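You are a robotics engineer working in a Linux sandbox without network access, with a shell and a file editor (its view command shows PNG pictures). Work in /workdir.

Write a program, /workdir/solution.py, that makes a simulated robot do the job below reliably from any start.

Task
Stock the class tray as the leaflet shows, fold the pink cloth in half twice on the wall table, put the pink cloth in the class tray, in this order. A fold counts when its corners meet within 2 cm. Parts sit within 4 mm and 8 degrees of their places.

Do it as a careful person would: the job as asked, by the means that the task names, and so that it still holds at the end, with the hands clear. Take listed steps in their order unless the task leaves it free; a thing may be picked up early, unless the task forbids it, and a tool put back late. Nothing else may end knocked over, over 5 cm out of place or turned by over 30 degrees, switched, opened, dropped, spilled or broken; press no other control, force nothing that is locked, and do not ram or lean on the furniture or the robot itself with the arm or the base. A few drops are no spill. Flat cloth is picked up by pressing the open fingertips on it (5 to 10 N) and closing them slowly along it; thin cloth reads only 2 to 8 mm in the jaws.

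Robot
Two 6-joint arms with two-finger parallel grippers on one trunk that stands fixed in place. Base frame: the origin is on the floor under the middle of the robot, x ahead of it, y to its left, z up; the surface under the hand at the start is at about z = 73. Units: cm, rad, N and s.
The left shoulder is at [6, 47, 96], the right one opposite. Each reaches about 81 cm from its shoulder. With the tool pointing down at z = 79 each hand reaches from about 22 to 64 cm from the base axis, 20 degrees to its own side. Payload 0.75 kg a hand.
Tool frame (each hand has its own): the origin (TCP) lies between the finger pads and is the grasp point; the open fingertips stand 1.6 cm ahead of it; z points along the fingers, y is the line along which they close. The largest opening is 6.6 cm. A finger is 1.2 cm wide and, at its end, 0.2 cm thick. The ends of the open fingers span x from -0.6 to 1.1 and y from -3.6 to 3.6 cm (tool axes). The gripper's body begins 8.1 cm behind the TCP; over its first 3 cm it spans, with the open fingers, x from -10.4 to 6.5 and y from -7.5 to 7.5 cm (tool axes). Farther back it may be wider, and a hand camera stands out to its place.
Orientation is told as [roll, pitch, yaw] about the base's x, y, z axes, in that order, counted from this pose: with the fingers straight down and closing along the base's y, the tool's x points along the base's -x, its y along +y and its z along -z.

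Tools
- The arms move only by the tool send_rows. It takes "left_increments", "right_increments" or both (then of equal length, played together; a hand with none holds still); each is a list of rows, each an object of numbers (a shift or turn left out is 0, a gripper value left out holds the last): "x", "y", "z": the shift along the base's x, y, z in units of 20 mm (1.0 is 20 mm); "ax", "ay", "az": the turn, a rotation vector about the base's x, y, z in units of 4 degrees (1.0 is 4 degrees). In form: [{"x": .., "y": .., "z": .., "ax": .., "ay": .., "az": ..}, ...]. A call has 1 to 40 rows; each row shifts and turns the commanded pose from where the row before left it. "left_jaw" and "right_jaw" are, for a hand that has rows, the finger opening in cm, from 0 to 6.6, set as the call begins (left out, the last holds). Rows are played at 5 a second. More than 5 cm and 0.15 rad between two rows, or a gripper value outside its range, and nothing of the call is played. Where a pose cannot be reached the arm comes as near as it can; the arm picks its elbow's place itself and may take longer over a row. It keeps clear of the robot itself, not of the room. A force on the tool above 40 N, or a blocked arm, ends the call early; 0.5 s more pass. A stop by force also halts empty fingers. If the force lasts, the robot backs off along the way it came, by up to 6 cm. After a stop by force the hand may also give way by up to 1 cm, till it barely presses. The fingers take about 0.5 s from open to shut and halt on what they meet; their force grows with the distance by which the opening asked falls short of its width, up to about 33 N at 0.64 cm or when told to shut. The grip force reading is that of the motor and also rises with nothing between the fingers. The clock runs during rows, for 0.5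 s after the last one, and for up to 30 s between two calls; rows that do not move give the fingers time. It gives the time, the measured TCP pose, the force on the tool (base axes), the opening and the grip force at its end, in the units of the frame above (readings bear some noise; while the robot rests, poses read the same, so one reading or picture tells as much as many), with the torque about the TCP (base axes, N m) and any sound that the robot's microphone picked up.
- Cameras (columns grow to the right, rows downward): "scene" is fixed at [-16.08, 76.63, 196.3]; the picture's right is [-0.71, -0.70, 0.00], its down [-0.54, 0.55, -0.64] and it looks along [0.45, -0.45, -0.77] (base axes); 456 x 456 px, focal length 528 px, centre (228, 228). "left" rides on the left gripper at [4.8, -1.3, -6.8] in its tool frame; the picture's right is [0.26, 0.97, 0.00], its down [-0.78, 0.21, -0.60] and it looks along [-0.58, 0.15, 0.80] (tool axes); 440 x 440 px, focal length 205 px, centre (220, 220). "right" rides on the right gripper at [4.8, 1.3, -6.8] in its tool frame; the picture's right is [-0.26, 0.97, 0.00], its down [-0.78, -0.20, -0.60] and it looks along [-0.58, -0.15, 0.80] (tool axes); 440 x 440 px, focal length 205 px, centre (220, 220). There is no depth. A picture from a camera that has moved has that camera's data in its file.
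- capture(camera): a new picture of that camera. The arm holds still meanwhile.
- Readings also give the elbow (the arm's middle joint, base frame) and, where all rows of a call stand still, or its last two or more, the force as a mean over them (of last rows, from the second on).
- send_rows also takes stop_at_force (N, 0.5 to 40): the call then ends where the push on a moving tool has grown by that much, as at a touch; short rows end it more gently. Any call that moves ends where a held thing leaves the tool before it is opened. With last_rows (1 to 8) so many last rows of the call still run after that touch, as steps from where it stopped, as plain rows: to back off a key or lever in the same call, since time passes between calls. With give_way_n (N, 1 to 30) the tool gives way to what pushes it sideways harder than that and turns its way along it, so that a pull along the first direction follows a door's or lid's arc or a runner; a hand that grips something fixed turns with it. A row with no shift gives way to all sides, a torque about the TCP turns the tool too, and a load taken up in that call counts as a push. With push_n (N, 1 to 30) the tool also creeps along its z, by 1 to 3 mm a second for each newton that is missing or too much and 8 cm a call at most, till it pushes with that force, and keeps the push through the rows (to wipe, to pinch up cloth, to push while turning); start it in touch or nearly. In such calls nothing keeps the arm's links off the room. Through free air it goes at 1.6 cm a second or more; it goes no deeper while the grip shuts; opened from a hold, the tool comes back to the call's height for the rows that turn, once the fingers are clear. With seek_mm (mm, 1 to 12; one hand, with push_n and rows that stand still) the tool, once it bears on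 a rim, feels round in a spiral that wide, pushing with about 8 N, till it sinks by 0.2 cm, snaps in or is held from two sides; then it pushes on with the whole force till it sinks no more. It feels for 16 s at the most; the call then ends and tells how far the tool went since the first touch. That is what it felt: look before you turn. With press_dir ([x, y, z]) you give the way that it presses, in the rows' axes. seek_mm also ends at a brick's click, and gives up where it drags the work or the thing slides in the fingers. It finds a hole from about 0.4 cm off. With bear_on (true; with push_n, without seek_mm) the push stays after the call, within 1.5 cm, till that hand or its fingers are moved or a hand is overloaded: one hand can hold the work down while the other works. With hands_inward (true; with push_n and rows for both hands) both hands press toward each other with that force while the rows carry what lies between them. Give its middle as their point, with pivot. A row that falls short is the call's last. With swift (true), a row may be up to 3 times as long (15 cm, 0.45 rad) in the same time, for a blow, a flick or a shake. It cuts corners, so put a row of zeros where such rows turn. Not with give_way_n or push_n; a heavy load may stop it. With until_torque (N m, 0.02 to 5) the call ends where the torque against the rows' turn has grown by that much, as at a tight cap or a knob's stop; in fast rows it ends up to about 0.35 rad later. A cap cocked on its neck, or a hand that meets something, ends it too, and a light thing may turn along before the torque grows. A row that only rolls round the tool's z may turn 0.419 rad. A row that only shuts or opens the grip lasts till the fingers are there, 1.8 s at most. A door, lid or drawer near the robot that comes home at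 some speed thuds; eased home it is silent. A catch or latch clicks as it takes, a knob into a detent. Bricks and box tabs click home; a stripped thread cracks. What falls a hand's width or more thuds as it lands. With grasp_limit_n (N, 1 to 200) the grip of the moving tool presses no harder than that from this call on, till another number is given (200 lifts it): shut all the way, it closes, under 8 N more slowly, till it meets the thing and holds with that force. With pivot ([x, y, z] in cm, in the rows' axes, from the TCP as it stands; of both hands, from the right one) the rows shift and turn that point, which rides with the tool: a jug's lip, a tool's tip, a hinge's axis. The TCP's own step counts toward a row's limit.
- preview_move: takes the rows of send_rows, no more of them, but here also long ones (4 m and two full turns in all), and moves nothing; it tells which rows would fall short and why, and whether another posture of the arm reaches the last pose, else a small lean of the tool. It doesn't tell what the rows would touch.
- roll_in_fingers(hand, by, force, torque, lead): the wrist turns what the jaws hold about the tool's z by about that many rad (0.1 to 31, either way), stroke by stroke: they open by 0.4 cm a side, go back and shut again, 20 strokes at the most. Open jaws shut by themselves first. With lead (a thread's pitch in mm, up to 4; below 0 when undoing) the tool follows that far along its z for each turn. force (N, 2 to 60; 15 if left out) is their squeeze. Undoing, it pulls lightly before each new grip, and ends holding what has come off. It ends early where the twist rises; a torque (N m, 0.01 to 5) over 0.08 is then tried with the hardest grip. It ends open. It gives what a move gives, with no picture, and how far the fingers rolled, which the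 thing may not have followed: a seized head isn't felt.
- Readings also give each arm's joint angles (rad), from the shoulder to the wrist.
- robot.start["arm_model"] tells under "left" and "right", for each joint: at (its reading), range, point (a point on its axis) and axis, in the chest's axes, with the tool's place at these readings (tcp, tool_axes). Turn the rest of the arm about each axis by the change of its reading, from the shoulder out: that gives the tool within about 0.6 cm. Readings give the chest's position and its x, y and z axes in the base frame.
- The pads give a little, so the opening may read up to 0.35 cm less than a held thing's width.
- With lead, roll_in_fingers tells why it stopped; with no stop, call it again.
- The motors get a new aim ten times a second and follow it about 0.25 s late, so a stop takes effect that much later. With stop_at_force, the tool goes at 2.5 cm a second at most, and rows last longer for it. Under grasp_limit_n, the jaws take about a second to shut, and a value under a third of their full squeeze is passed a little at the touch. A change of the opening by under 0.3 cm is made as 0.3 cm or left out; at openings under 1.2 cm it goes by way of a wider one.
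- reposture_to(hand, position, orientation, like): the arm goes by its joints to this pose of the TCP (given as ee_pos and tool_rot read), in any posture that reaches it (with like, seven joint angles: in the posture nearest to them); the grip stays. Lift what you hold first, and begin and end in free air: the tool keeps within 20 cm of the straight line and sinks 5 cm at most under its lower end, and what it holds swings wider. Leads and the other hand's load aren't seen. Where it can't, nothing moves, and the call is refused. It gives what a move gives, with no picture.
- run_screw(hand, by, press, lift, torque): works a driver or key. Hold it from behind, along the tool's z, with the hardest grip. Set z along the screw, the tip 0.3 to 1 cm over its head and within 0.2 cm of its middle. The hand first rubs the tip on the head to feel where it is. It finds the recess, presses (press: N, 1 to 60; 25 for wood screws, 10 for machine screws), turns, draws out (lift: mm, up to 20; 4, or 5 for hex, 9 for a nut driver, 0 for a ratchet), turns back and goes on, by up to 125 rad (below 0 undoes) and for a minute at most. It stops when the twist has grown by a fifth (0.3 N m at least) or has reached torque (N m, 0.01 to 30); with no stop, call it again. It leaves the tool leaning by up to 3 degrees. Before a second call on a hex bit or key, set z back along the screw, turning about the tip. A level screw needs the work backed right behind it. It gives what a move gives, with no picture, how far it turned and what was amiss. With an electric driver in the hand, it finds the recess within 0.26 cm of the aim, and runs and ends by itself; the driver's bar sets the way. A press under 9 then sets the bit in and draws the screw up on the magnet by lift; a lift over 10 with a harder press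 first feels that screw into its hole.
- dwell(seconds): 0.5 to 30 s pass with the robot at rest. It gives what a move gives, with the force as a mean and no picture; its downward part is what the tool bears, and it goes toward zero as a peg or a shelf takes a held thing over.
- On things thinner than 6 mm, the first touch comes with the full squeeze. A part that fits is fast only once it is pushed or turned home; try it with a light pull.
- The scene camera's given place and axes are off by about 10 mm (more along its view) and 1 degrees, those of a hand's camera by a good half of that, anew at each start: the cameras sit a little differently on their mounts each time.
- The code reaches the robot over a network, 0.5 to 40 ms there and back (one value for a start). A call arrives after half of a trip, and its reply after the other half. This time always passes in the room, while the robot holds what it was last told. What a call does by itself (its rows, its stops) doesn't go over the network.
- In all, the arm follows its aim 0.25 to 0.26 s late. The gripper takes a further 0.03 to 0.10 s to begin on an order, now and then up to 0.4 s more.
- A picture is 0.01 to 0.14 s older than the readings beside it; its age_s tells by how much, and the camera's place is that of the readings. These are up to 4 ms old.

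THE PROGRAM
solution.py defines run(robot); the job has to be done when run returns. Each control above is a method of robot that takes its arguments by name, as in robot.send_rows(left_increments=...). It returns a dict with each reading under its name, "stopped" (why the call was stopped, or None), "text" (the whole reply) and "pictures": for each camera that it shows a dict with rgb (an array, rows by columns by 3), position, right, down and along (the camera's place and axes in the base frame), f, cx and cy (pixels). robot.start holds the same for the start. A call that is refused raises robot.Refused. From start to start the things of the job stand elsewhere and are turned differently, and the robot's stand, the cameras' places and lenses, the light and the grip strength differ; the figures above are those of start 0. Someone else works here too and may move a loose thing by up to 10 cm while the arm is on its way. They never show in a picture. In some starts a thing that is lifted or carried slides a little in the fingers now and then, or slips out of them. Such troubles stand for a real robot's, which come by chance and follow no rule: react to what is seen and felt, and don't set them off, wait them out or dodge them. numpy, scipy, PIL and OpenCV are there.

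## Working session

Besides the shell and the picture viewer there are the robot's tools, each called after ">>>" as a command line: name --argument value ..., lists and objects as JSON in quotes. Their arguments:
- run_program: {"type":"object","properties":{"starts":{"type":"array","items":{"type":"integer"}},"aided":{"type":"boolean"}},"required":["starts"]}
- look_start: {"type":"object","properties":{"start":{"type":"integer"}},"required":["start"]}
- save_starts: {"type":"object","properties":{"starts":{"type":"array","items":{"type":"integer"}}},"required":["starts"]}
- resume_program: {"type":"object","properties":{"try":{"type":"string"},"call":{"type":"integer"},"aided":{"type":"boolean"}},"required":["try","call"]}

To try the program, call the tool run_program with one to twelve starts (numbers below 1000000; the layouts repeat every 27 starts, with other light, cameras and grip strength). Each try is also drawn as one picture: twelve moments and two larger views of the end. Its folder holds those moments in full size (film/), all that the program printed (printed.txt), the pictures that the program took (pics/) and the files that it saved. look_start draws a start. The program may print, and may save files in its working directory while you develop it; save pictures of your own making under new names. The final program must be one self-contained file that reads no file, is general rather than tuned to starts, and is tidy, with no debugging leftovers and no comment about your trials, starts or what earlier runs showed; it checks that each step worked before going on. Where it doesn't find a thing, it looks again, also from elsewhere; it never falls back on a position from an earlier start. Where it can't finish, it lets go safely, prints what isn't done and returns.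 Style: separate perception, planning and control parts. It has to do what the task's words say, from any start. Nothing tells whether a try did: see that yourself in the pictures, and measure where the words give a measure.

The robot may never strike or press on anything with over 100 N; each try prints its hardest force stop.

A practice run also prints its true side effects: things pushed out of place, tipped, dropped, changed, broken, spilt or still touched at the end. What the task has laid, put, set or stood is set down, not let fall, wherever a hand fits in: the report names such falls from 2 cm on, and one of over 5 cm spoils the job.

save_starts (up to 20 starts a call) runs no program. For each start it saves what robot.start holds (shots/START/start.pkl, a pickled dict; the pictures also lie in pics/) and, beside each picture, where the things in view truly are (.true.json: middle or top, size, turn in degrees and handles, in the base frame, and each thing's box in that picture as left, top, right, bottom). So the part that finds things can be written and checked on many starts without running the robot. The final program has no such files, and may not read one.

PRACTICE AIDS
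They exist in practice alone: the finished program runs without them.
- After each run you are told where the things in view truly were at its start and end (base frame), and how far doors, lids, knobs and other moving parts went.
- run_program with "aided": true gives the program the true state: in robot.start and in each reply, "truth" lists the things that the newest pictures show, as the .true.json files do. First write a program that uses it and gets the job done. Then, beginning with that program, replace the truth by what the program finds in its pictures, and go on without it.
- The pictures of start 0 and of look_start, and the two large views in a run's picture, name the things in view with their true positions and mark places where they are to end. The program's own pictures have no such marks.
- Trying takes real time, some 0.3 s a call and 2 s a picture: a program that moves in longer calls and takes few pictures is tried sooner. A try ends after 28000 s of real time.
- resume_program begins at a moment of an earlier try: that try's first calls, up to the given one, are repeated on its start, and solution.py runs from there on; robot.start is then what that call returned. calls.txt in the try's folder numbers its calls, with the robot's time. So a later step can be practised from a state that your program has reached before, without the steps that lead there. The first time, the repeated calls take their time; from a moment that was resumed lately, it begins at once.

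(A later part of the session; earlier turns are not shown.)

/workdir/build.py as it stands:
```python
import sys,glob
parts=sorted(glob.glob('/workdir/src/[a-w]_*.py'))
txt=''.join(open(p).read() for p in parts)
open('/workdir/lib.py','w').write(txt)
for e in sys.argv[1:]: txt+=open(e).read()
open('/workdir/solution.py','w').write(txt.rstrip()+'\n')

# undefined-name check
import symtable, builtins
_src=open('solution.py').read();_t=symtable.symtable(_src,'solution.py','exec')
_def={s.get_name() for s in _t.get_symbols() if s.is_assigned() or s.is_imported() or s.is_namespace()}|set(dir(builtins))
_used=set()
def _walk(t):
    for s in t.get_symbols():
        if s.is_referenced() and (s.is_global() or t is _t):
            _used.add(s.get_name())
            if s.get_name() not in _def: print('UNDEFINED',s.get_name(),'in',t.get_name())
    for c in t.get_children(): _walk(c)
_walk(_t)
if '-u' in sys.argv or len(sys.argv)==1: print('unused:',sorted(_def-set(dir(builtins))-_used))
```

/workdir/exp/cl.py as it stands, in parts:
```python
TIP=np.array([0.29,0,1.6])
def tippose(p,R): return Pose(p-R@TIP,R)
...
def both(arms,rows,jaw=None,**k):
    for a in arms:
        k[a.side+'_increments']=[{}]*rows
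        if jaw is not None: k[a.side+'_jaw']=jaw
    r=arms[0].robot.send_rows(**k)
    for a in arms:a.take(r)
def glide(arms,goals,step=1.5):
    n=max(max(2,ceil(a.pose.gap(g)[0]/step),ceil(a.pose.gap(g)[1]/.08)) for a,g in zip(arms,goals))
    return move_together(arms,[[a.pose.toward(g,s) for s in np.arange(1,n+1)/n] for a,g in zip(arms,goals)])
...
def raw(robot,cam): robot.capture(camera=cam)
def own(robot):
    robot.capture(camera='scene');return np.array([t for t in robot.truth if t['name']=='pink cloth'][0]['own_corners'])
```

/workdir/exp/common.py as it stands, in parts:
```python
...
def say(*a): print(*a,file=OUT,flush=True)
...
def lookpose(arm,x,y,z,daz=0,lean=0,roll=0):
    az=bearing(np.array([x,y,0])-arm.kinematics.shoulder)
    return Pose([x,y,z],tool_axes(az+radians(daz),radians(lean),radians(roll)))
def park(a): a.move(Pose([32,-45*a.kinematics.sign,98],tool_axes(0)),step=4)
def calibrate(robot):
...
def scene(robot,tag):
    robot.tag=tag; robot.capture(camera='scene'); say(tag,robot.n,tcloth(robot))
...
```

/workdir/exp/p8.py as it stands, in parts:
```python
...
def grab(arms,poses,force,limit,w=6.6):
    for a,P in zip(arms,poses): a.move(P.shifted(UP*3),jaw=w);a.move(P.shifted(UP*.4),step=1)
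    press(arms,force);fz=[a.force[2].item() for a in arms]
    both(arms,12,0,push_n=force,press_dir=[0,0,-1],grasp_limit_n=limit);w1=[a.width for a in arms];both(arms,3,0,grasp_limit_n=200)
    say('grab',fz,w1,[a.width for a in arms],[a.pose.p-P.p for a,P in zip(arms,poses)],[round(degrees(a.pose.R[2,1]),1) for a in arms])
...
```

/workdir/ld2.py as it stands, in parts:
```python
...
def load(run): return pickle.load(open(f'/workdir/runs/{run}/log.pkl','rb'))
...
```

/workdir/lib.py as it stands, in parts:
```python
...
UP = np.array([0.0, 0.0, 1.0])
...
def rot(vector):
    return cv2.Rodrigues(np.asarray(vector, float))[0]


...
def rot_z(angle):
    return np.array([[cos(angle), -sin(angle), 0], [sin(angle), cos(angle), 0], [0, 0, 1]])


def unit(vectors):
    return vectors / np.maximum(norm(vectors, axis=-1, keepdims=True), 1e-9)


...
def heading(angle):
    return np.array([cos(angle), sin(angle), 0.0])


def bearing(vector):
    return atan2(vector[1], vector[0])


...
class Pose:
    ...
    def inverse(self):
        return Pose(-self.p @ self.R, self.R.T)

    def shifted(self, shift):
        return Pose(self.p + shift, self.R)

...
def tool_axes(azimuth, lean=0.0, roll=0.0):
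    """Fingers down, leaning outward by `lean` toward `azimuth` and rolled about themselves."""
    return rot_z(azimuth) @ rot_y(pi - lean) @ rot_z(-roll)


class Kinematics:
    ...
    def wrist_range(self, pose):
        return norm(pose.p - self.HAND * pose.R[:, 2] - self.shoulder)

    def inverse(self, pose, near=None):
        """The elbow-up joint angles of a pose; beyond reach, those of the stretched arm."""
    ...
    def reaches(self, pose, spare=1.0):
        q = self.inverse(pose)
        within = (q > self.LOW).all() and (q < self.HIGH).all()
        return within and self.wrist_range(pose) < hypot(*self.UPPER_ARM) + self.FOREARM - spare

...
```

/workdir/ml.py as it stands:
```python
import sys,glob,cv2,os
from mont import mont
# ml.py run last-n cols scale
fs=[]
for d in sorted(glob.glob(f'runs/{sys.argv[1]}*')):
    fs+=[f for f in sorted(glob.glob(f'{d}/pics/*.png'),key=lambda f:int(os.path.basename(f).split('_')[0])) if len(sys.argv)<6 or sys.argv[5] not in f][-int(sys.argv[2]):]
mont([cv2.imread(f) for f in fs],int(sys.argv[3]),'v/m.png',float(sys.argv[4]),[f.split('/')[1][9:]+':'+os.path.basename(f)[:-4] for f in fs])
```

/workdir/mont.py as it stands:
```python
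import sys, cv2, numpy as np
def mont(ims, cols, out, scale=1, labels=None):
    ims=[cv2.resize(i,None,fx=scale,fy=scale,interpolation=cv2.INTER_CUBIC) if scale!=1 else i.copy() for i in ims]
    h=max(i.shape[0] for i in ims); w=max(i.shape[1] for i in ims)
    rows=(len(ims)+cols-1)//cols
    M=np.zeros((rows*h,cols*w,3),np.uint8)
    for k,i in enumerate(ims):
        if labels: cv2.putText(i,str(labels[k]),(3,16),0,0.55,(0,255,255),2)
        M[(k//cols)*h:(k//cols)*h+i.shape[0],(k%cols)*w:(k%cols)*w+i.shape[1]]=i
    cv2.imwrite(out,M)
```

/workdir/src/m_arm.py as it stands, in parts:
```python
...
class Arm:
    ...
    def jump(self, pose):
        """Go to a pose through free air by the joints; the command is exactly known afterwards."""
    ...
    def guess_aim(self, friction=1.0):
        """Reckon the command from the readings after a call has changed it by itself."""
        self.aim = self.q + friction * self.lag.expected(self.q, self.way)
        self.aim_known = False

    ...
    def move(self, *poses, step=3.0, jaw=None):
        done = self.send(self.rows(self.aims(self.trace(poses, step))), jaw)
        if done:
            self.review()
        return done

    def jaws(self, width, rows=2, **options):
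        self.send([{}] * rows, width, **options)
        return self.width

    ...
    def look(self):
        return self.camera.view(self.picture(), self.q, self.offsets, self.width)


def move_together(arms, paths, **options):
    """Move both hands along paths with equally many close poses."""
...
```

>>> resume_program --try "032_start0" --call 54 --aided true

```text
start 0: the program ran to its end; ended at 137 s after 38 calls; force stops 0; side effects: none; picture: runs/035_start0/film.png
truly, at the start (base frame, cm): class tray middle [53.4, -29.7, 76.4], turned -93.0 degrees; ribbon spool middle [43.7, 37.9, 74.5], turned 152.0 degrees; ribbon spool middle [48.1, 51.1, 74.2], turned -62.0 degrees; ribbon spool middle [45.3, 25.8, 73.9], turned 90.0 degrees; ribbon spool middle [36.4, 48.5, 74.4], turned -161.0 degrees; ribbon spool middle [73.2, 49.2, 73.9], turned -35.0 degrees; stamen tube middle [35.3, 34.2, 76.4], turned -33.0 degrees; stamen tube middle [38.0, 26.5, 73.9], turned 175.0 degrees; stamen tube middle [51.9, 33.8, 77.0], turned -110.0 degrees; stamen tube middle [72.5, 34.0, 76.4], turned -66.0 degrees; tint pot middle [57.7, 36.3, 75.7], turned -70.0 degrees; tint pot middle [59.5, 43.9, 75.7], turned 123.0 degrees; pink cloth middle [49.1, 2.8, 73.1], its own corners [[35.4, 19.5, 73.1], [35.0, -13.7, 73.1], [62.6, -13.5, 73.1], [63.2, 18.7, 73.1]], 98% lying open; wall table top [56.0, 5.0, 73.0], turned -90.0 degrees; class tray top [47.6, -29.4, 73.5], turned -93.0 degrees
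truly, at the end (base frame, cm): class tray middle [53.4, -29.1, 76.4], turned -94.0 degrees; ribbon spool middle [43.7, 37.9, 74.5], turned 152.0 degrees; ribbon spool middle [48.1, 51.1, 74.2], turned -62.0 degrees; ribbon spool middle [45.3, 25.8, 73.9], turned 90.0 degrees; ribbon spool middle [36.4, 48.5, 74.4], turned -161.0 degrees; ribbon spool middle [73.2, 49.2, 73.9], turned -35.0 degrees; stamen tube middle [35.3, 34.2, 76.4], turned -33.0 degrees; stamen tube middle [38.0, 26.5, 73.9], turned 175.0 degrees; stamen tube middle [51.9, 33.8, 77.0], turned -110.0 degrees; stamen tube middle [72.5, 34.0, 76.4], turned -66.0 degrees; tint pot middle [57.7, 36.3, 75.7], turned -70.0 degrees; tint pot middle [59.5, 43.9, 75.7], turned 123.0 degrees; pink cloth middle [46.0, 5.7, 73.6], its own corners [[53.8, 11.9, 73.1], [45.8, 8.8, 74.5], [53.6, 13.8, 73.1], [54.0, 11.2, 73.1]], 25% lying open; wall table top [56.0, 5.0, 73.0], turned -90.0 degrees; class tray top [47.6, -28.7, 73.5], turned -94.0 degrees; leaflet middle [72.6, 7.3, 87.7], turned -88.0 degrees
```

```bash
cd /workdir; cat runs/035_start0/out.txt; python ml.py 035 12 4 0.8
```

```text
lean 24
grab [14.9] [0.25] [0.22] [array([ 0.48, -0.42,  0.09])] [-0.3]
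4 0.22 [-0.41  0.65  0.78] 53.3 19.4 73.1 | 47.2 -14.0 73.1 | 47.4 -14.0 73.1 | 53.5 18.7 73.1 top 75.5 open 0.48 spread 34.0
up 0.22 [1.09 0.83 7.11] 53.7 12.0 73.1 | 49.0 -9.6 78.9 | 49.3 -9.9 79.1 | 54.0 11.2 73.1 top 82.0 open 0.32 spread 23.1
up 17 53.7 12.0 73.1 | 49.0 -9.6 78.9 | 49.3 -9.9 79.1 | 54.0 11.2 73.1 top 82.0 open 0.32 spread 23.1
shut 0.19 21
apex 0.19 53.7 11.9 73.1 | 45.1 -2.8 83.1 | 47.9 -3.3 84.0 | 54.0 11.2 73.1 top 88.0 open 0.25 spread 19.7 29
left end 19.53261984795694 1.8037997460235795 tilt 53
down [ 4.53 14.48  2.09] 53.8 11.9 73.1 | 48.1 5.0 73.8 | 53.2 6.4 74.9 | 54.0 11.2 73.1 top 77.1 open 0.23 spread 9.0 32
done 38 53.8 11.9 73.1 | 45.8 8.8 74.5 | 53.6 13.8 73.1 | 54.0 11.2 73.1 top 76.9 open 0.25 spread 9.4
```

View /workdir/v/m.png

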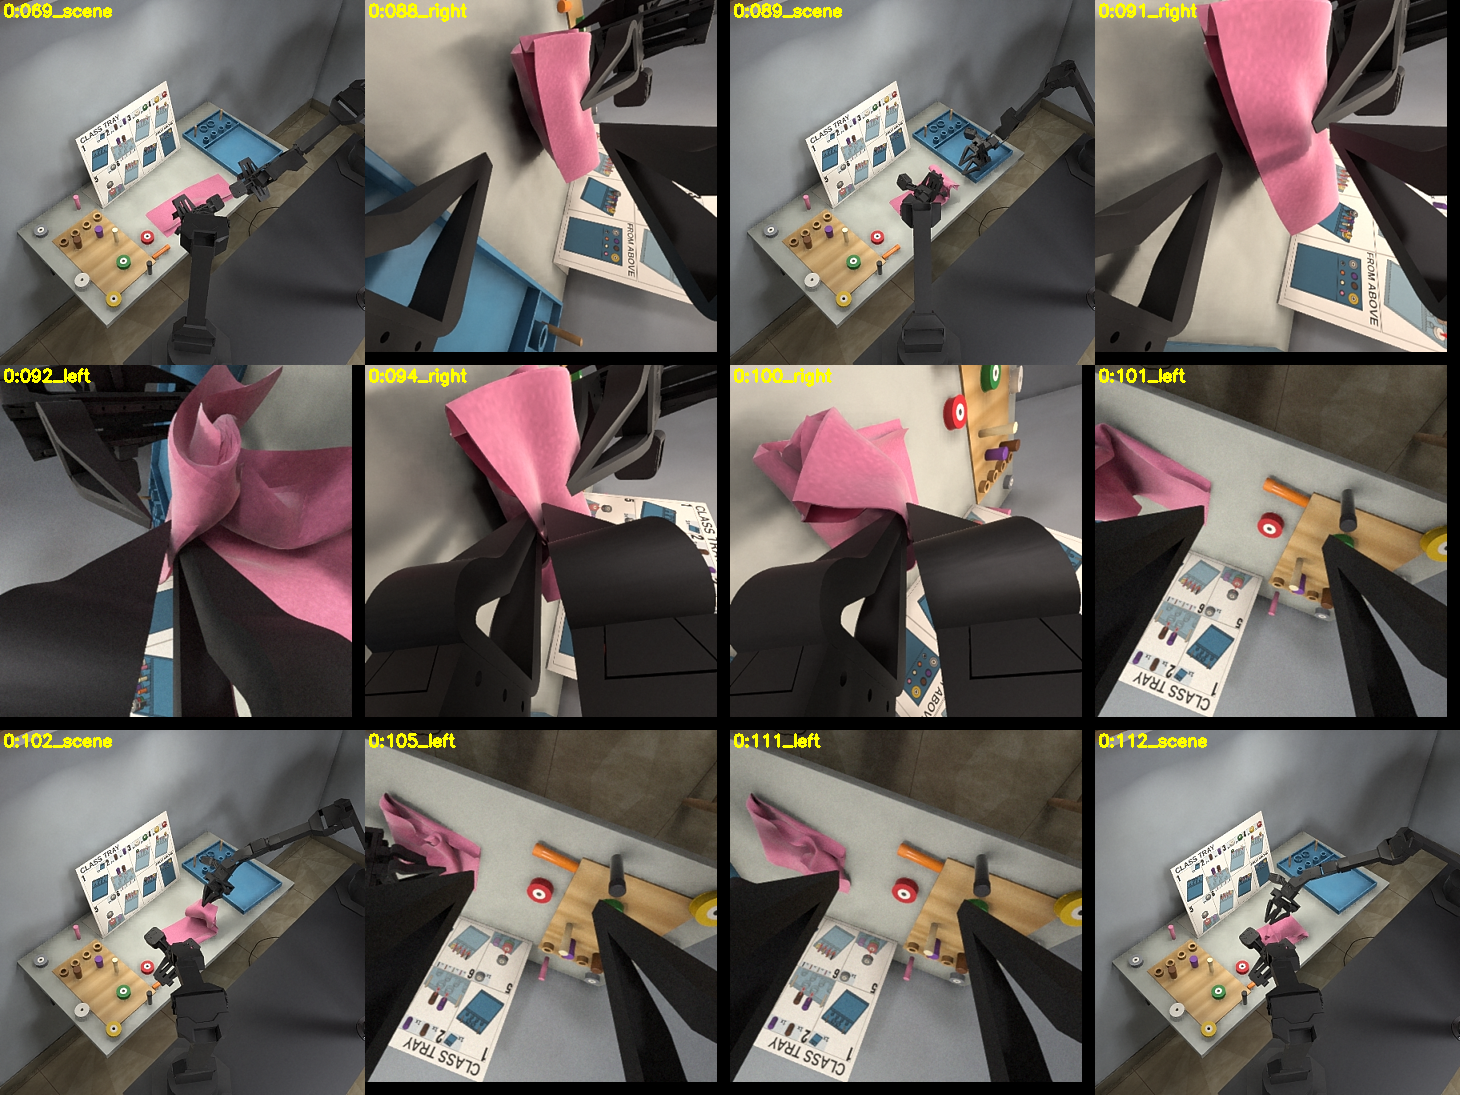

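```bash
cd /workdir; ls runs | tr '\n' ' '; for d in runs/029* runs/028* runs/030*; do echo $d; tail -4 $d/out.txt | cut -c1-200; done; python ml.py 029 5 5 0.7 scene
```

```text
003_start0 004_start0 004_start1 004_start3 004_start6 005_start0 005_start1 006_start0 006_start1 006_start2 006_start4 007_start0 007_start1 007_start2 007_start4 008_start0 008_start1 008_start2 008_start4 009_start0 009_start1 009_start2 009_start4 010_start2 011_start2 012_start0 012_start1 012_start2 012_start4 012_start5 012_start7 013_start0 014_start0 014_start2 014_start4 015_start0 016_start4 017_start1 017_start23 017_start25 017_start3 017_start4 017_start7 018_start0 018_start1 018_start4 019_start1 020_start1 021_start0 021_start1 021_start4 022_start0 022_start1 022_start4 022_start7 023_start0 024_start7 025_start0 026_start4 027_start0 028_start4 029_start0 029_start1 029_start4 029_start7 030_start4 031_start0 031_start1 031_start4 031_start7 032_start0 032_start1 032_start4 032_start7 033_start0 034_start7 035_start0 runs/029_start0
over 42.7 19.6 73.1 | 40.8 9.3 81.1 | 43.0 9.3 80.9 | 43.4 18.1 73.1 top 83.1 open 0.26 spread 13.2
down 42.7 19.7 73.1 | 41.7 12.3 76.4 | 44.0 12.3 76.0 | 43.4 18.1 73.1 top 78.7 open 0.25 spread 8.2
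open 42.7 19.7 73.1 | 41.5 13.2 73.3 | 43.6 11.7 73.6 | 43.4 18.1 73.1 top 77.6 open 0.26 spread 8.1
done 81 42.7 19.7 73.1 | 41.6 13.7 73.6 | 43.5 12.0 73.3 | 43.4 18.1 73.1 top 78.4 open 0.26 spread 7.7
runs/029_start1
over 42.7 18.1 73.1 | 40.7 8.2 80.6 | 41.5 7.4 80.5 | 43.8 17.3 73.1 top 81.2 open 0.28 spread 13.1
down 43.1 18.8 73.1 | 43.0 12.5 76.5 | 43.7 11.8 76.1 | 44.1 17.9 73.1 top 77.4 open 0.26 spread 7.6
open 43.4 18.8 73.1 | 42.5 12.7 74.5 | 43.2 11.6 74.4 | 44.4 17.8 73.1 top 77.7 open 0.26 spread 7.3
done 81 45.6 24.9 73.1 | 46.1 20.0 75.7 | 46.3 17.9 74.8 | 46.7 24.0 73.1 top 77.7 open 0.26 spread 7.2
runs/029_start4
over 44.2 19.0 73.1 | 40.4 7.2 80.3 | 42.2 7.8 78.2 | 44.0 17.5 73.1 top 81.7 open 0.26 spread 14.3
down 44.3 19.4 73.1 | 41.4 10.0 76.7 | 42.7 9.8 74.5 | 44.1 17.8 73.1 top 77.8 open 0.26 spread 10.5
open 44.8 19.7 73.1 | 40.5 10.4 73.4 | 41.6 8.5 73.5 | 44.5 18.2 73.1 top 77.2 open 0.26 spread 11.7
done 81 44.8 19.8 73.1 | 40.9 10.9 73.5 | 41.8 8.7 73.4 | 44.5 18.2 73.1 top 77.1 open 0.26 spread 11.5
runs/029_start7
over 41.8 21.8 73.1 | 40.4 8.4 81.8 | 40.7 9.8 79.6 | 42.4 20.5 73.1 top 84.0 open 0.26 spread 16.0
down 41.9 22.0 73.1 | 40.7 11.4 76.4 | 41.1 12.5 74.5 | 42.4 20.6 73.1 top 78.7 open 0.26 spread 11.2
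open 41.9 22.0 73.1 | 39.2 13.8 73.3 | 40.6 11.9 73.4 | 42.4 20.6 73.1 top 76.5 open 0.26 spread 10.2
done 81 41.9 22.0 73.1 | 39.1 14.1 73.4 | 40.6 12.0 73.4 | 42.4 20.6 73.1 top 76.4 open 0.26 spread 10.1
runs/028_start4
past [44.4  -4.22 86.02] 39.1 2.4 73.1 | 43.0 -3.7 73.2 | 43.1 -3.7 73.1 | 41.6 4.1 73.1 top 88.6 open 0.15 spread 7.9
mid 39.1 1.9 73.1 | 43.6 -4.7 73.3 | 43.8 -4.7 73.1 | 41.8 3.5 73.1 top 86.3 open 0.19 spread 8.4
down 0.74
done 39.6 2.9 73.1 | 43.7 -4.9 73.2 | 43.9 -4.9 73.1 | 42.7 3.8 73.1 top 76.6 open 0.28 spread 8.9
runs/030_start4
1 35 22 True every row is in reach
1 45 refused it found no way there; nothing moved
1 55 refused it found no way there; nothing moved
[35.2  -9.28 79.38] [-1.9 -7.9  3.6]
```

View /workdir/v/m.png

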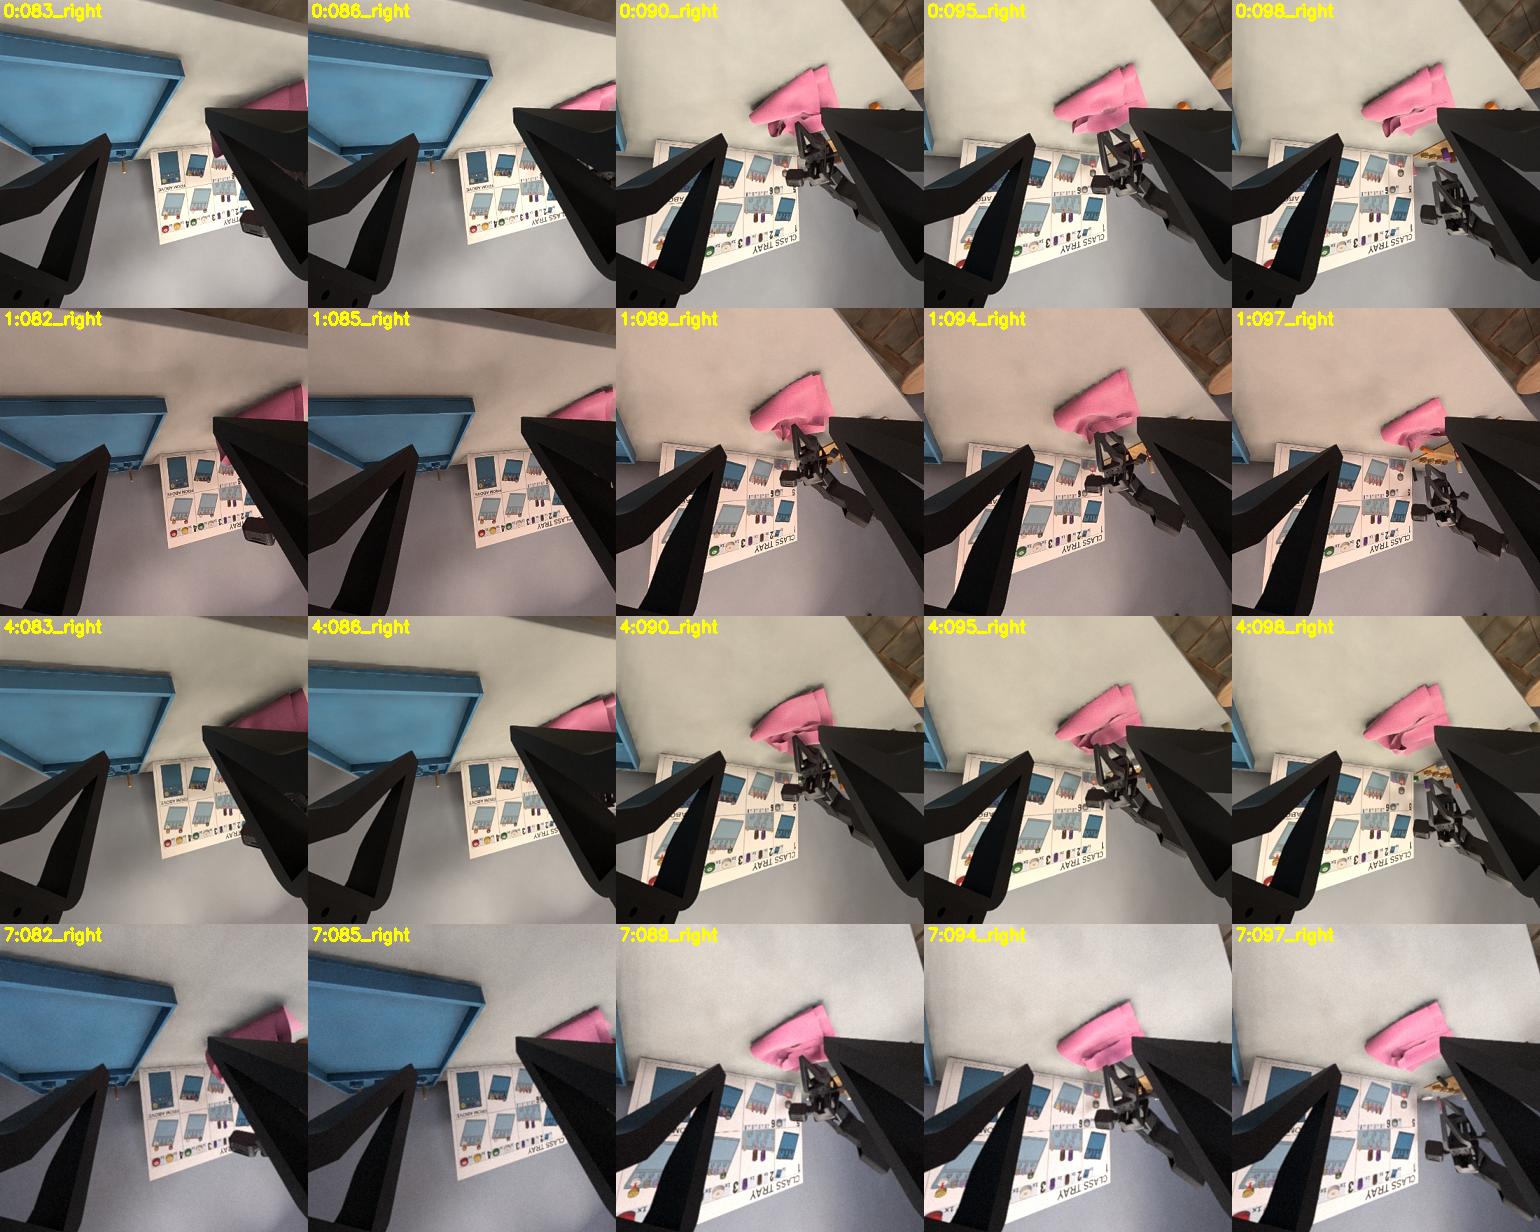

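```bash
cd /workdir; cat exp/p12.py; for d in runs/031*; do echo $d; tail -9 $d/out.txt | cut -c1-200; done; python ml.py 031 4 4 0.8
```

```text
def fit(a,p,head,lean,way,tilt,spare=1.2):
    own=np.sign(way@(a.kinematics.shoulder-p))
    for t in tilt+own*np.radians(np.arange(0,90,3)):
        P=tippose(p,rot(np.cross(UP,way)*t)@tool_axes(head,lean))
        if a.kinematics.reaches(P,spare): return P
    say('no pose',a.side,p);return P
def layp(arms,length,ends,way,pose,drag=3):
    robot=arms[0].robot
    glide(arms,[pose(i,a.pose(TIP)*[1,1,0]+UP*(73+length+3),0) for i,a in enumerate(arms)])
    glide(arms,[pose(i,e-way*(length+drag)+UP*(length+3),0) for i,e in enumerate(ends)]);both(arms,4)
    for a in arms:a.guess_aim()
    scene(robot,'hang')
    paths=[]
    for i,e in enumerate(ends):
        path=[]
        for s in np.linspace(0,1,25)[1:]:
            d=s*(length+drag);z=np.interp(d,[0,1.5,4.5,length+drag],[length+1.5,length-1.2,length-2.8,1.3])
            path.append(pose(i,e-way*(length+drag-d)+UP*z,s))
        paths.append(path)
    move_together(arms,paths)
    for a,p in zip(arms,paths):
        if norm(a.pose.p-p[-1].p)>1.5: say('short',a.side,a.reply['text'][-300:])
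    scene(robot,'down');both(arms,3,2.5)
def fold1(robot,L,R,c,mid,f=8):
    arms=(L,R);NL,NR,FR,FL=c;yaw=bearing(FL+FR-NL-NR);ex=heading(yaw);ey=np.cross(UP,ex)
    poses=[]
    for a,s in((L,1),(R,-1)):
        g=((NL+FL)/2 if s>0 else (NR+FR)/2)-s*ey*2.5
        P=holdpose(a,g,yaw-s*pi/2,ex,0)
        a.move(P.shifted(UP*10));poses.append(P)
    grab(arms,poses,f,20);glide(arms,[a.pose.shifted(UP*4) for a in arms],1)
    for a in arms:a.guess_aim()
    scene(robot,'tent');ex=heading(0);ey=np.cross(UP,ex);span=norm((L.pose(TIP)-R.pose(TIP))[:2])-.2
    layp(arms,10.85,[mid+ey*span/2,mid-ey*span/2],-ex,lambda i,p,s:holdpose(arms[i],p,(i-.5)*pi,-ex,s*radians(35)))
    glide(arms,[a.pose.shifted(-ex*3.5+UP*.3) for a in arms],1);glide(arms,[a.pose.shifted(UP*8) for a in arms],2);scene(robot,'laid')
def fold2(robot,L,R,f=12):
    c=own(robot);ey=unit((c[0]+c[3]-c[1]-c[2])*[1,1,0]);ex=np.cross(ey,UP);psi=bearing(ex);m=c.mean(0)
    inner=max(0,(c[:2].mean(0)-m)@ex,(c[2:].mean(0)-m)@ex)
    gB=m-ex*(inner+1.6);gF=m-ex*(13.5-1.6);gB[2]=gF[2]=73.2
    far,near=(L,R) if m[1]>0 else (R,L);arms=(far,near)
    P=holdpose(far,gB,psi,ex,0);lf=angle_between(P.R[:,2],-UP);ln=max(lf+radians(28),angle_between(holdpose(near,gF,psi,ex,0).R[:,2],-UP))
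    poses=[P,tippose(gF,tool_axes(psi,ln))];say('leans',degrees(lf),degrees(ln),gF,gB)
    near.jump(poses[1].shifted([0,-near.kinematics.sign*20,8]));far.jump(P.shifted(UP*6));near.move(poses[1].shifted(UP*6))
    for a in arms:a.jaws(6.6,1)
    glide(arms,[p.shifted(UP*3) for p in poses])
    grab(arms,poses,f,20);glide(arms,[a.pose.shifted(UP*6) for a in arms],1)
    for a in arms:a.guess_aim();a.look()
    scene(robot,'tent2');say([a.pose(TIP) for a in arms],[a.width for a in arms])
    span=norm((far.pose(TIP)-near.pose(TIP))[:2]);mid=(gB+gF)/2-ey*8.2
    layp(arms,13.6,[mid+ex*span/2,mid-ex*span/2],-ey,lambda i,p,s:fit(arms[i],p,psi,(lf,ln)[i],-ey,s*radians(20)))
    glide(arms,[a.pose.shifted(-ey*2+UP*2.5) for a in arms],1);glide(arms,[a.pose.shifted(UP*6) for a in arms],2);park(R);L.move(lookpose(L,38,m[1]-3,90,0,15,-30),jaw=6.6);raw(robot,'left');scene(robot,'done')
def run(robot):
    robot=Rec(robot);robot.no=no=startno(robot);say(no)
    L,R,c=calibrate(robot)
    rim=tr_(robot,'class tray','centre')['centre'][1]+11.5;edge=28.15 if no in(7,) else 33.15
    y=max(rim+19.5,3) if rim+19.5>-3 else -3
    fold1(robot,L,R,c,np.array([max(edge,32)+3.7,y,73.1]));fold2(robot,L,R)
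runs/031_start0
stops so far: 1, the hardest at 40 N
short right ht_elbow: [14.79, -20.22, 107.81]
left joints allow a turn about the tool's z of: [3.665, -2.269]
right joints allow a turn about the tool's z of: [1.571, -4.363]
chest position: [-0.01, -0.01, 96.0]
chest axes: [[1.0, 0.0, 0.0], [0.0, 1.0, 0.0], [0.0, 0.0, 1.0]]
stops so far: 1, the hardest at 40 N
down 81 49.4 19.2 73.1 | 49.3 -9.2 73.1 | 49.7 12.3 73.1 | 48.0 13.8 73.2 top 87.0 open 0.25 spread 28.4
done 88 49.4 19.2 73.1 | 49.2 -9.1 73.1 | 49.6 12.0 73.1 | 47.0 13.8 73.8 top 80.3 open 0.27 spread 28.3
runs/031_start1
down 51 47.6 19.9 73.1 | 45.8 -12.3 73.1 | 47.4 -14.2 73.1 | 48.0 19.0 73.1 top 76.1 open 0.45 spread 34.1
laid 55 47.7 19.9 73.1 | 46.1 -12.4 73.1 | 47.8 -14.3 73.1 | 48.0 19.0 73.1 top 75.6 open 0.47 spread 34.2
leans 2.999999999999923 30.999999999999922 [35.5   3.38 73.2 ] [45.28  3.11 73.2 ]
grab [14.9, 17.2] [0.29, 0.01] [0.27, 0.01] [array([ 0.72, -0.89,  0.15]), array([ 0.23, -0.32,  0.16])] [-0.5, 0.3]
tent2 75 50.1 15.9 73.1 | 48.1 -9.1 73.1 | 50.3 -10.2 73.1 | 50.6 14.4 73.2 top 79.9 open 0.38 spread 26.1
[array([46.19,  2.18, 77.43]), array([35.77,  3.07, 78.09])] [0.27, 0.0]
hang 79 50.7 13.5 74.4 | 47.2 11.2 76.5 | 50.4 11.1 75.9 | 50.2 13.8 76.5 top 91.9 open 0.09 spread 4.7
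down 81 51.9 8.3 73.1 | 47.9 4.8 73.9 | 50.7 5.3 73.1 | 51.6 7.0 73.3 top 77.3 open 0.22 spread 5.4
done 88 51.8 8.4 73.1 | 47.9 4.8 73.9 | 50.7 5.3 73.1 | 51.6 7.1 73.3 top 77.2 open 0.24 spread 5.4
runs/031_start4
short right 
right_elbow: [15.11, -20.2, 107.6]
left joints allow a turn about the tool's z of: [3.84, -2.094]
right joints allow a turn about the tool's z of: [1.571, -4.363]
chest position: [-0.0, 0.01, 95.97]
chest axes: [[1.0, 0.0, 0.0], [0.0, 1.0, 0.0], [0.0, 0.0, 1.0]]
stops so far: 1, the hardest at 40 N
down 81 50.7 10.7 73.1 | 50.3 11.9 73.1 | 51.4 10.5 73.1 | 46.6 12.5 73.1 top 87.2 open 0.13 spread 5.2
done 88 50.8 10.7 73.1 | 50.3 12.1 73.1 | 51.3 10.0 73.1 | 46.5 12.6 73.1 top 76.9 open 0.21 spread 5.5
runs/031_start7
laid 55 46.0 21.7 73.1 | 46.5 -12.2 73.1 | 46.6 -12.1 73.1 | 46.3 21.1 73.1 top 75.2 open 0.47 spread 33.9
leans 0.0 28.0 [34.45  4.48 73.2 ] [44.65  4.6  73.2 ]
STOP 70 stopped in row 1 (right hand): the force on the tool passed its limit at 40 N (the readings are from after the stop); the commanded pose is now the measured one
grab [14.7, 16.4] [0.25, 0.18] [0.25, 0.18] [array([ 0.16, -0.55,  0.24]), array([0.13, 0.58, 0.25])] [-0.2, 0.3]
tent2 75 48.7 15.8 73.1 | 48.3 -8.2 73.1 | 50.7 -5.9 73.1 | 49.6 14.1 73.1 top 83.2 open 0.36 spread 24.0
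[array([45.38,  3.15, 80.11]), array([34.92,  5.54, 79.79])] [0.25, 0.18]
hang 79 45.3 14.7 74.0 | 48.0 13.3 74.2 | 50.5 14.5 77.1 | 47.6 15.2 76.7 top 92.8 open 0.07 spread 6.1
down 81 45.7 12.4 73.1 | 48.6 11.1 73.3 | 51.9 8.1 73.1 | 46.9 11.0 73.2 top 77.4 open 0.27 spread 7.5
done 88 45.7 12.4 73.1 | 48.6 11.1 73.3 | 51.9 8.1 73.1 | 46.9 11.0 73.2 top 75.8 open 0.29 spread 7.5
```

View /workdir/v/m.png

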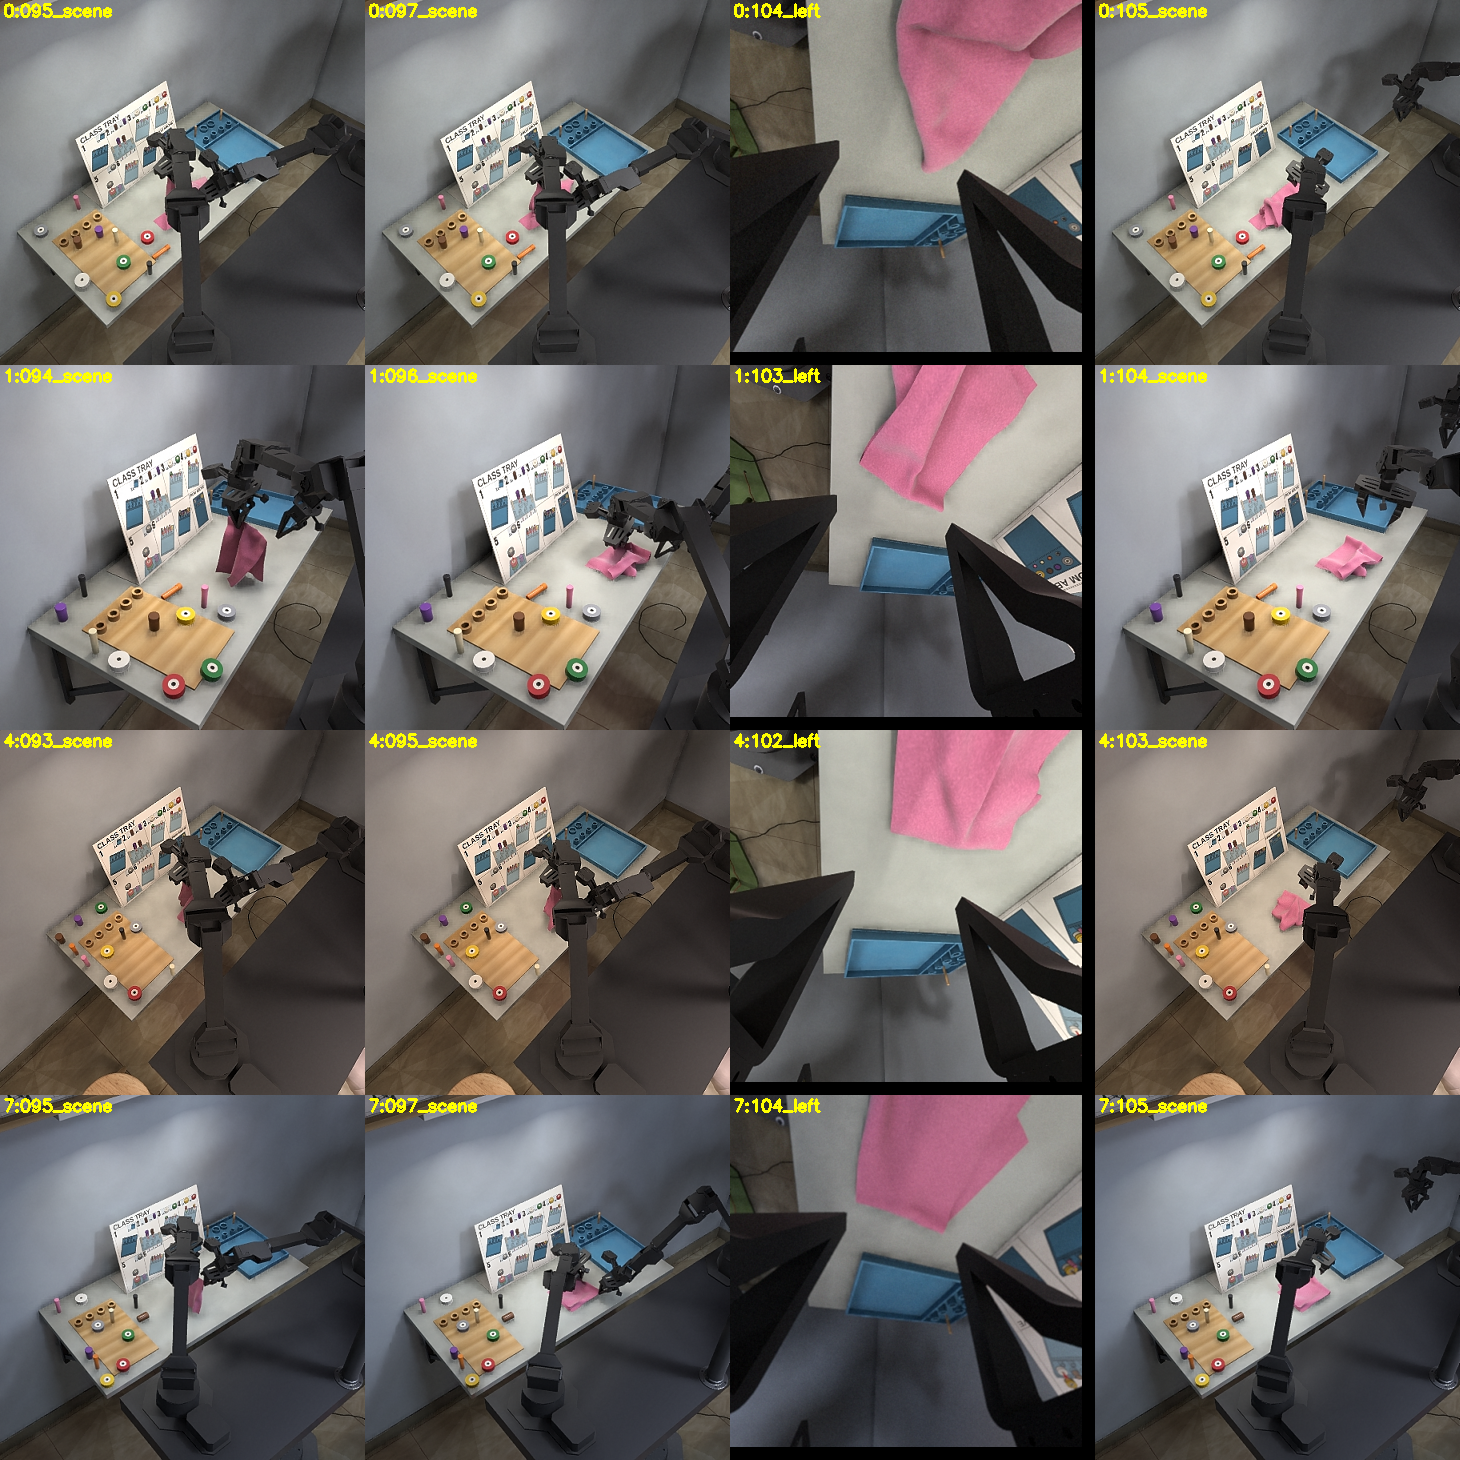

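```bash
cd /workdir; python - <<'E'
import json,glob,numpy as np
for no in range(27):
    d={}
    for f in sorted(glob.glob(f'shots/{no}/pics/*.true.json')):
        for t in json.load(open(f))['things']:
            if t['name']=='pink cloth': d['c']=np.array(t['own_corners'])
            if t['name']=='wall table': d['t']=t
            if t['name']=='class tray' and 'centre' in t: d['tray']=t
    c=d['c'];e=c[2]+c[3]-c[0]-c[1]
    print(no,'table',d['t'].get('top',d['t'].get('centre'))[:2] if 't' in d else None,'cloth',c.mean(0)[:2].round(1),round(np.degrees(np.arctan2(e[1],e[0]))),'tray',d['tray']['centre'][:2] if 'tray' in d else None,d['tray']['yaw'] if 'tray' in d else None)
E
```

```text
0 table [56.0, 5.0] cloth [49.   2.8] -1 tray [53.4, -29.7] -93.0
1 table [56.0, 5.0] cloth [51.6  3.6] 3 tray [58.3, -30.8] -88.0
2 table [56.0, 10.0] cloth [48.7  8.4] -3 tray [57.0, -24.6] -87.0
3 table [51.1, 5.0] cloth [45.4  3.8] 6 tray [51.9, -31.5] -90.0
4 table [56.0, 5.0] cloth [48.2  8. ] -1 tray [55.1, -29.8] -89.0
5 table None cloth [46.6 11.3] 0 tray [58.0, -25.3] -87.0
6 table [51.0, 0.0] cloth [45.6  1.4] 0 tray [54.1, -35.1] 96.0
7 table [51.1, 10.0] cloth [42.4 10.3] 1 tray [54.5, -26.7] -91.0
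8 table [51.0, 0.0] cloth [44.6 -2.9] 3 tray [51.4, -34.0] -88.0
9 table [56.1, 5.0] cloth [46.5  1.1] 0 tray [55.5, -29.2] -89.0
10 table None cloth [50.5 -5.7] -6 tray [57.0, -39.4] -90.0
11 table [51.1, 10.0] cloth [44.2  8.6] 5 tray [49.5, -26.5] -91.0
12 table [51.0, 0.0] cloth [43.4 -0.2] -1 tray [48.2, -35.5] -86.0
13 table [51.0, 0.0] cloth [42.8 -2.9] 0 tray [49.8, -35.0] -93.0
14 table [56.0, 5.0] cloth [50.6  6.5] 0 tray [54.0, -28.9] -90.0
15 table None cloth [49.6  2.7] 6 tray [54.5, -29.3] -89.0
16 table None cloth [50.6  6.5] 0 tray [54.7, -30.2] -84.0
17 table [56.1, 5.0] cloth [49.   1.7] 5 tray [54.4, -28.9] -87.0
18 table [56.1, 5.0] cloth [48.2  2.8] -3 tray [52.3, -29.8] -91.0
19 table [51.0, 10.0] cloth [41.9 11.3] -2 tray [53.6, -26.7] -89.0
20 table None cloth [48.6 -1.7] -9 tray [53.2, -34.8] -93.0
21 table [51.0, 0.0] cloth [44.2  4. ] 6 tray [46.9, -35.1] -93.0
22 table [51.1, 10.0] cloth [45.2  8.8] 0 tray [54.3, -24.3] -95.0
23 table [56.1, 15.0] cloth [51.  11.4] -1 tray [55.7, -20.7] -91.0
24 table [56.0, 5.0] cloth [50.6  6.5] 0 tray [59.7, -28.8] -95.0
25 table [51.0, -5.0] cloth [45.6 -3.6] 0 tray [55.2, -39.7] 82.0
26 table [56.1, 5.0] cloth [46.6  1.1] 1 tray [59.5, -29.4] -95.0
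```

```bash
cd /workdir; cat > exp/h.py <<'E'
def held(a,p,head,lean,tilt=0,spare=1.3):
    """tilt: about the heading axis; yields toward the shoulder where needed"""
    def mk(l,t): return tippose(p,rot(heading(head)*t)@tool_axes(head,l))
    x=np.array([lean,tilt],float);k=a.kinematics
    for i in range(200):
        r=k.wrist_range(mk(*x))
        if r<60.55-spare: break
        g=np.array([k.wrist_range(mk(*(x+e*.01)))-r for e in np.eye(2)])*[.25,1]
        x-=unit(g)*.01
    P=mk(*x)
    if not k.reaches(P,spare-.1): say('no pose',a.side,p,np.degrees(x),k.inverse(P))
    a.lt=np.degrees(x)
    return P
def leanfor(a,g,head,least=0):
    for lean in range(least,60,2):
        if a.kinematics.reaches(tippose(g,tool_axes(head,radians(lean))),2): break
    return radians(lean)
def halve(robot,arms,gs,heads,leans,length,mid,way,turn=0,f=6,lim=6,tilt=30,tag=''):
    poses=[tippose(g,tool_axes(h,l)) for g,h,l in zip(gs,heads,leans)]
    say(tag,'leans',np.degrees(leans),np.array(gs)[:,:2].ravel())
    for a,P in zip(arms,poses): a.jump(P.shifted([0,-a.kinematics.sign*10,12]))
    for a in arms:a.jaws(6.6,1)
    glide(arms,[P.shifted(UP*4) for P in poses],2.5)
    grab(arms,poses,f,lim)
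    tips=[a.pose(TIP) for a in arms]
    for a in arms:a.guess_aim(0)
    glide(arms,[a.pose.shifted(UP*3) for a in arms],1);glide(arms,[tippose(t+UP*5,P.R) for t,P in zip(tips,poses)],1)
    for a in arms:a.look()
    scene(robot,'tent'+tag);say([a.width for a in arms],[a.pose(TIP) for a in arms])
    c0=(tips[0]+tips[1])/2;half=(tips[0]-tips[1])/2*[1,1,0];half-=unit(half)*.1
    drag=3;top=mid-way*(length+drag)+UP*(length+3);c1=c0+UP*(length+3)
    def pose(i,c,s,t):
        h=heads[i]+turn*s;sg=np.sign(np.cross(heading(h),-UP)@-way)
        return held(arms[i],c+(1-2*i)*rot_z(turn*s)@half,h,leans[i]*(1-s*(turn!=0)),t*sg)
    def run_(keys): 
        paths=[[pose(i,*k) for k in keys] for i in (0,1)]
        ok=move_together(arms,paths)
        for a,p in zip(arms,paths):
            if norm(a.pose.p-p[-1].p)>1.5: say('short',a.side,a.pose.p-p[-1].p,a.reply['text'][:300])
        say('  lt',[a.lt for a in arms])
    run_([(c0+UP*z,0,0) for z in np.linspace(6,length+3,8)])
    n=max(8,int(abs(turn)/.045),int(norm(top-c1)/1.2))
    run_([(c1+(top-c1)*s,s,0) for s in (1-np.cos(np.linspace(0,pi,n)))/2]);both(arms,4)
    for a in arms:a.look()
    scene(robot,'hang'+tag)
    run_([(mid-way*(length+drag)*(1-s)+UP*np.interp(s*(length+drag),[0,1.5,4.5,length+drag],[length+1.5,length-1.2,length-2.8,1.3]),1,s*radians(tilt)) for s in np.linspace(0,1,25)[1:]])
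    scene(robot,'down'+tag);both(arms,3,2.5)
    glide(arms,[a.pose.shifted(way*3.5+UP*.3) for a in arms],1);glide(arms,[a.pose.shifted(UP*8) for a in arms],2);scene(robot,'laid'+tag)
def second(robot,L,R,width,length,inset,f=12,lim=12):
    c=own(robot);m=c.mean(0);near=c[np.argsort(c[:,0])[:2]].mean(0);ex=unit((m-near)*[1,1,0]);ey=np.cross(UP,ex);psi=bearing(ex)
    s=robot.fside;gs=[m+s*ey*(width-inset),m+s*ey*2.3]
    gs=[np.r_[g[:2],73.2] for g in gs[::s]];heads=[psi-pi/2,psi+pi/2]
    mid=(gs[0]+gs[1])/2-ex*(length/2+.2);mid[0]=max(mid[0],robot.edge+5)
    halve(robot,(L,R),gs,heads,[leanfor(a,g,h,36) for a,g,h in zip((L,R),gs,heads)],length,mid,-ex,0,f,lim,20,'2')
    park(L);R.move(lookpose(R,mid[0]-2,mid[1]-6,88,0,15,-30),jaw=6.6);raw(robot,'right');scene(robot,'done')
E
cat > exp/p16.py <<'E'
def go(robot):
    no=int(os.getcwd().split('start')[-1]);robot.edge=28.15
    L,R,c=calibrate(robot);NL,NR,FR,FL=c;yaw=bearing(FL+FR-NL-NR);ex=heading(yaw);ey=np.cross(UP,ex);Y=np.array([0,1.,0])
    if no in (12,21,3):
        gs=[(FL+FR)/2-ex*2.5,(NL+NR)/2+ex*2.5];lf=leanfor(L,gs[0],yaw);robot.fside=s=1 if no!=21 else -1
        halve(robot,(L,R),gs,[yaw,yaw],[lf,leanfor(R,gs[1],yaw,int(degrees(lf))-10)],13.6,np.array([43,s*5.5+1,73.1]),s*ey,0)
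        second(robot,L,R,15.4,10.85,3)
    else:
        gs=[(NL+FL)/2-ey*2.5,(NR+FR)/2+ey*2.5];hs=[yaw-pi/2,yaw+pi/2];robot.fside=s=1 if no!=13 else -1;phi=radians(-80)
        halve(robot,(L,R),gs,hs,[leanfor(a,g,h) for a,g,h in zip((L,R),gs,hs)],10.85,np.array([43.5,3+s*3.9,73.1]),-s*heading(phi),phi-yaw)
        second(robot,L,R,12.6,13.6,2.8)
E
python build.py exp/common.py exp/cl.py exp/cl2.py exp/p8.py exp/h.py exp/p16.py
```

```text
UNDEFINED SRC in resumed
```

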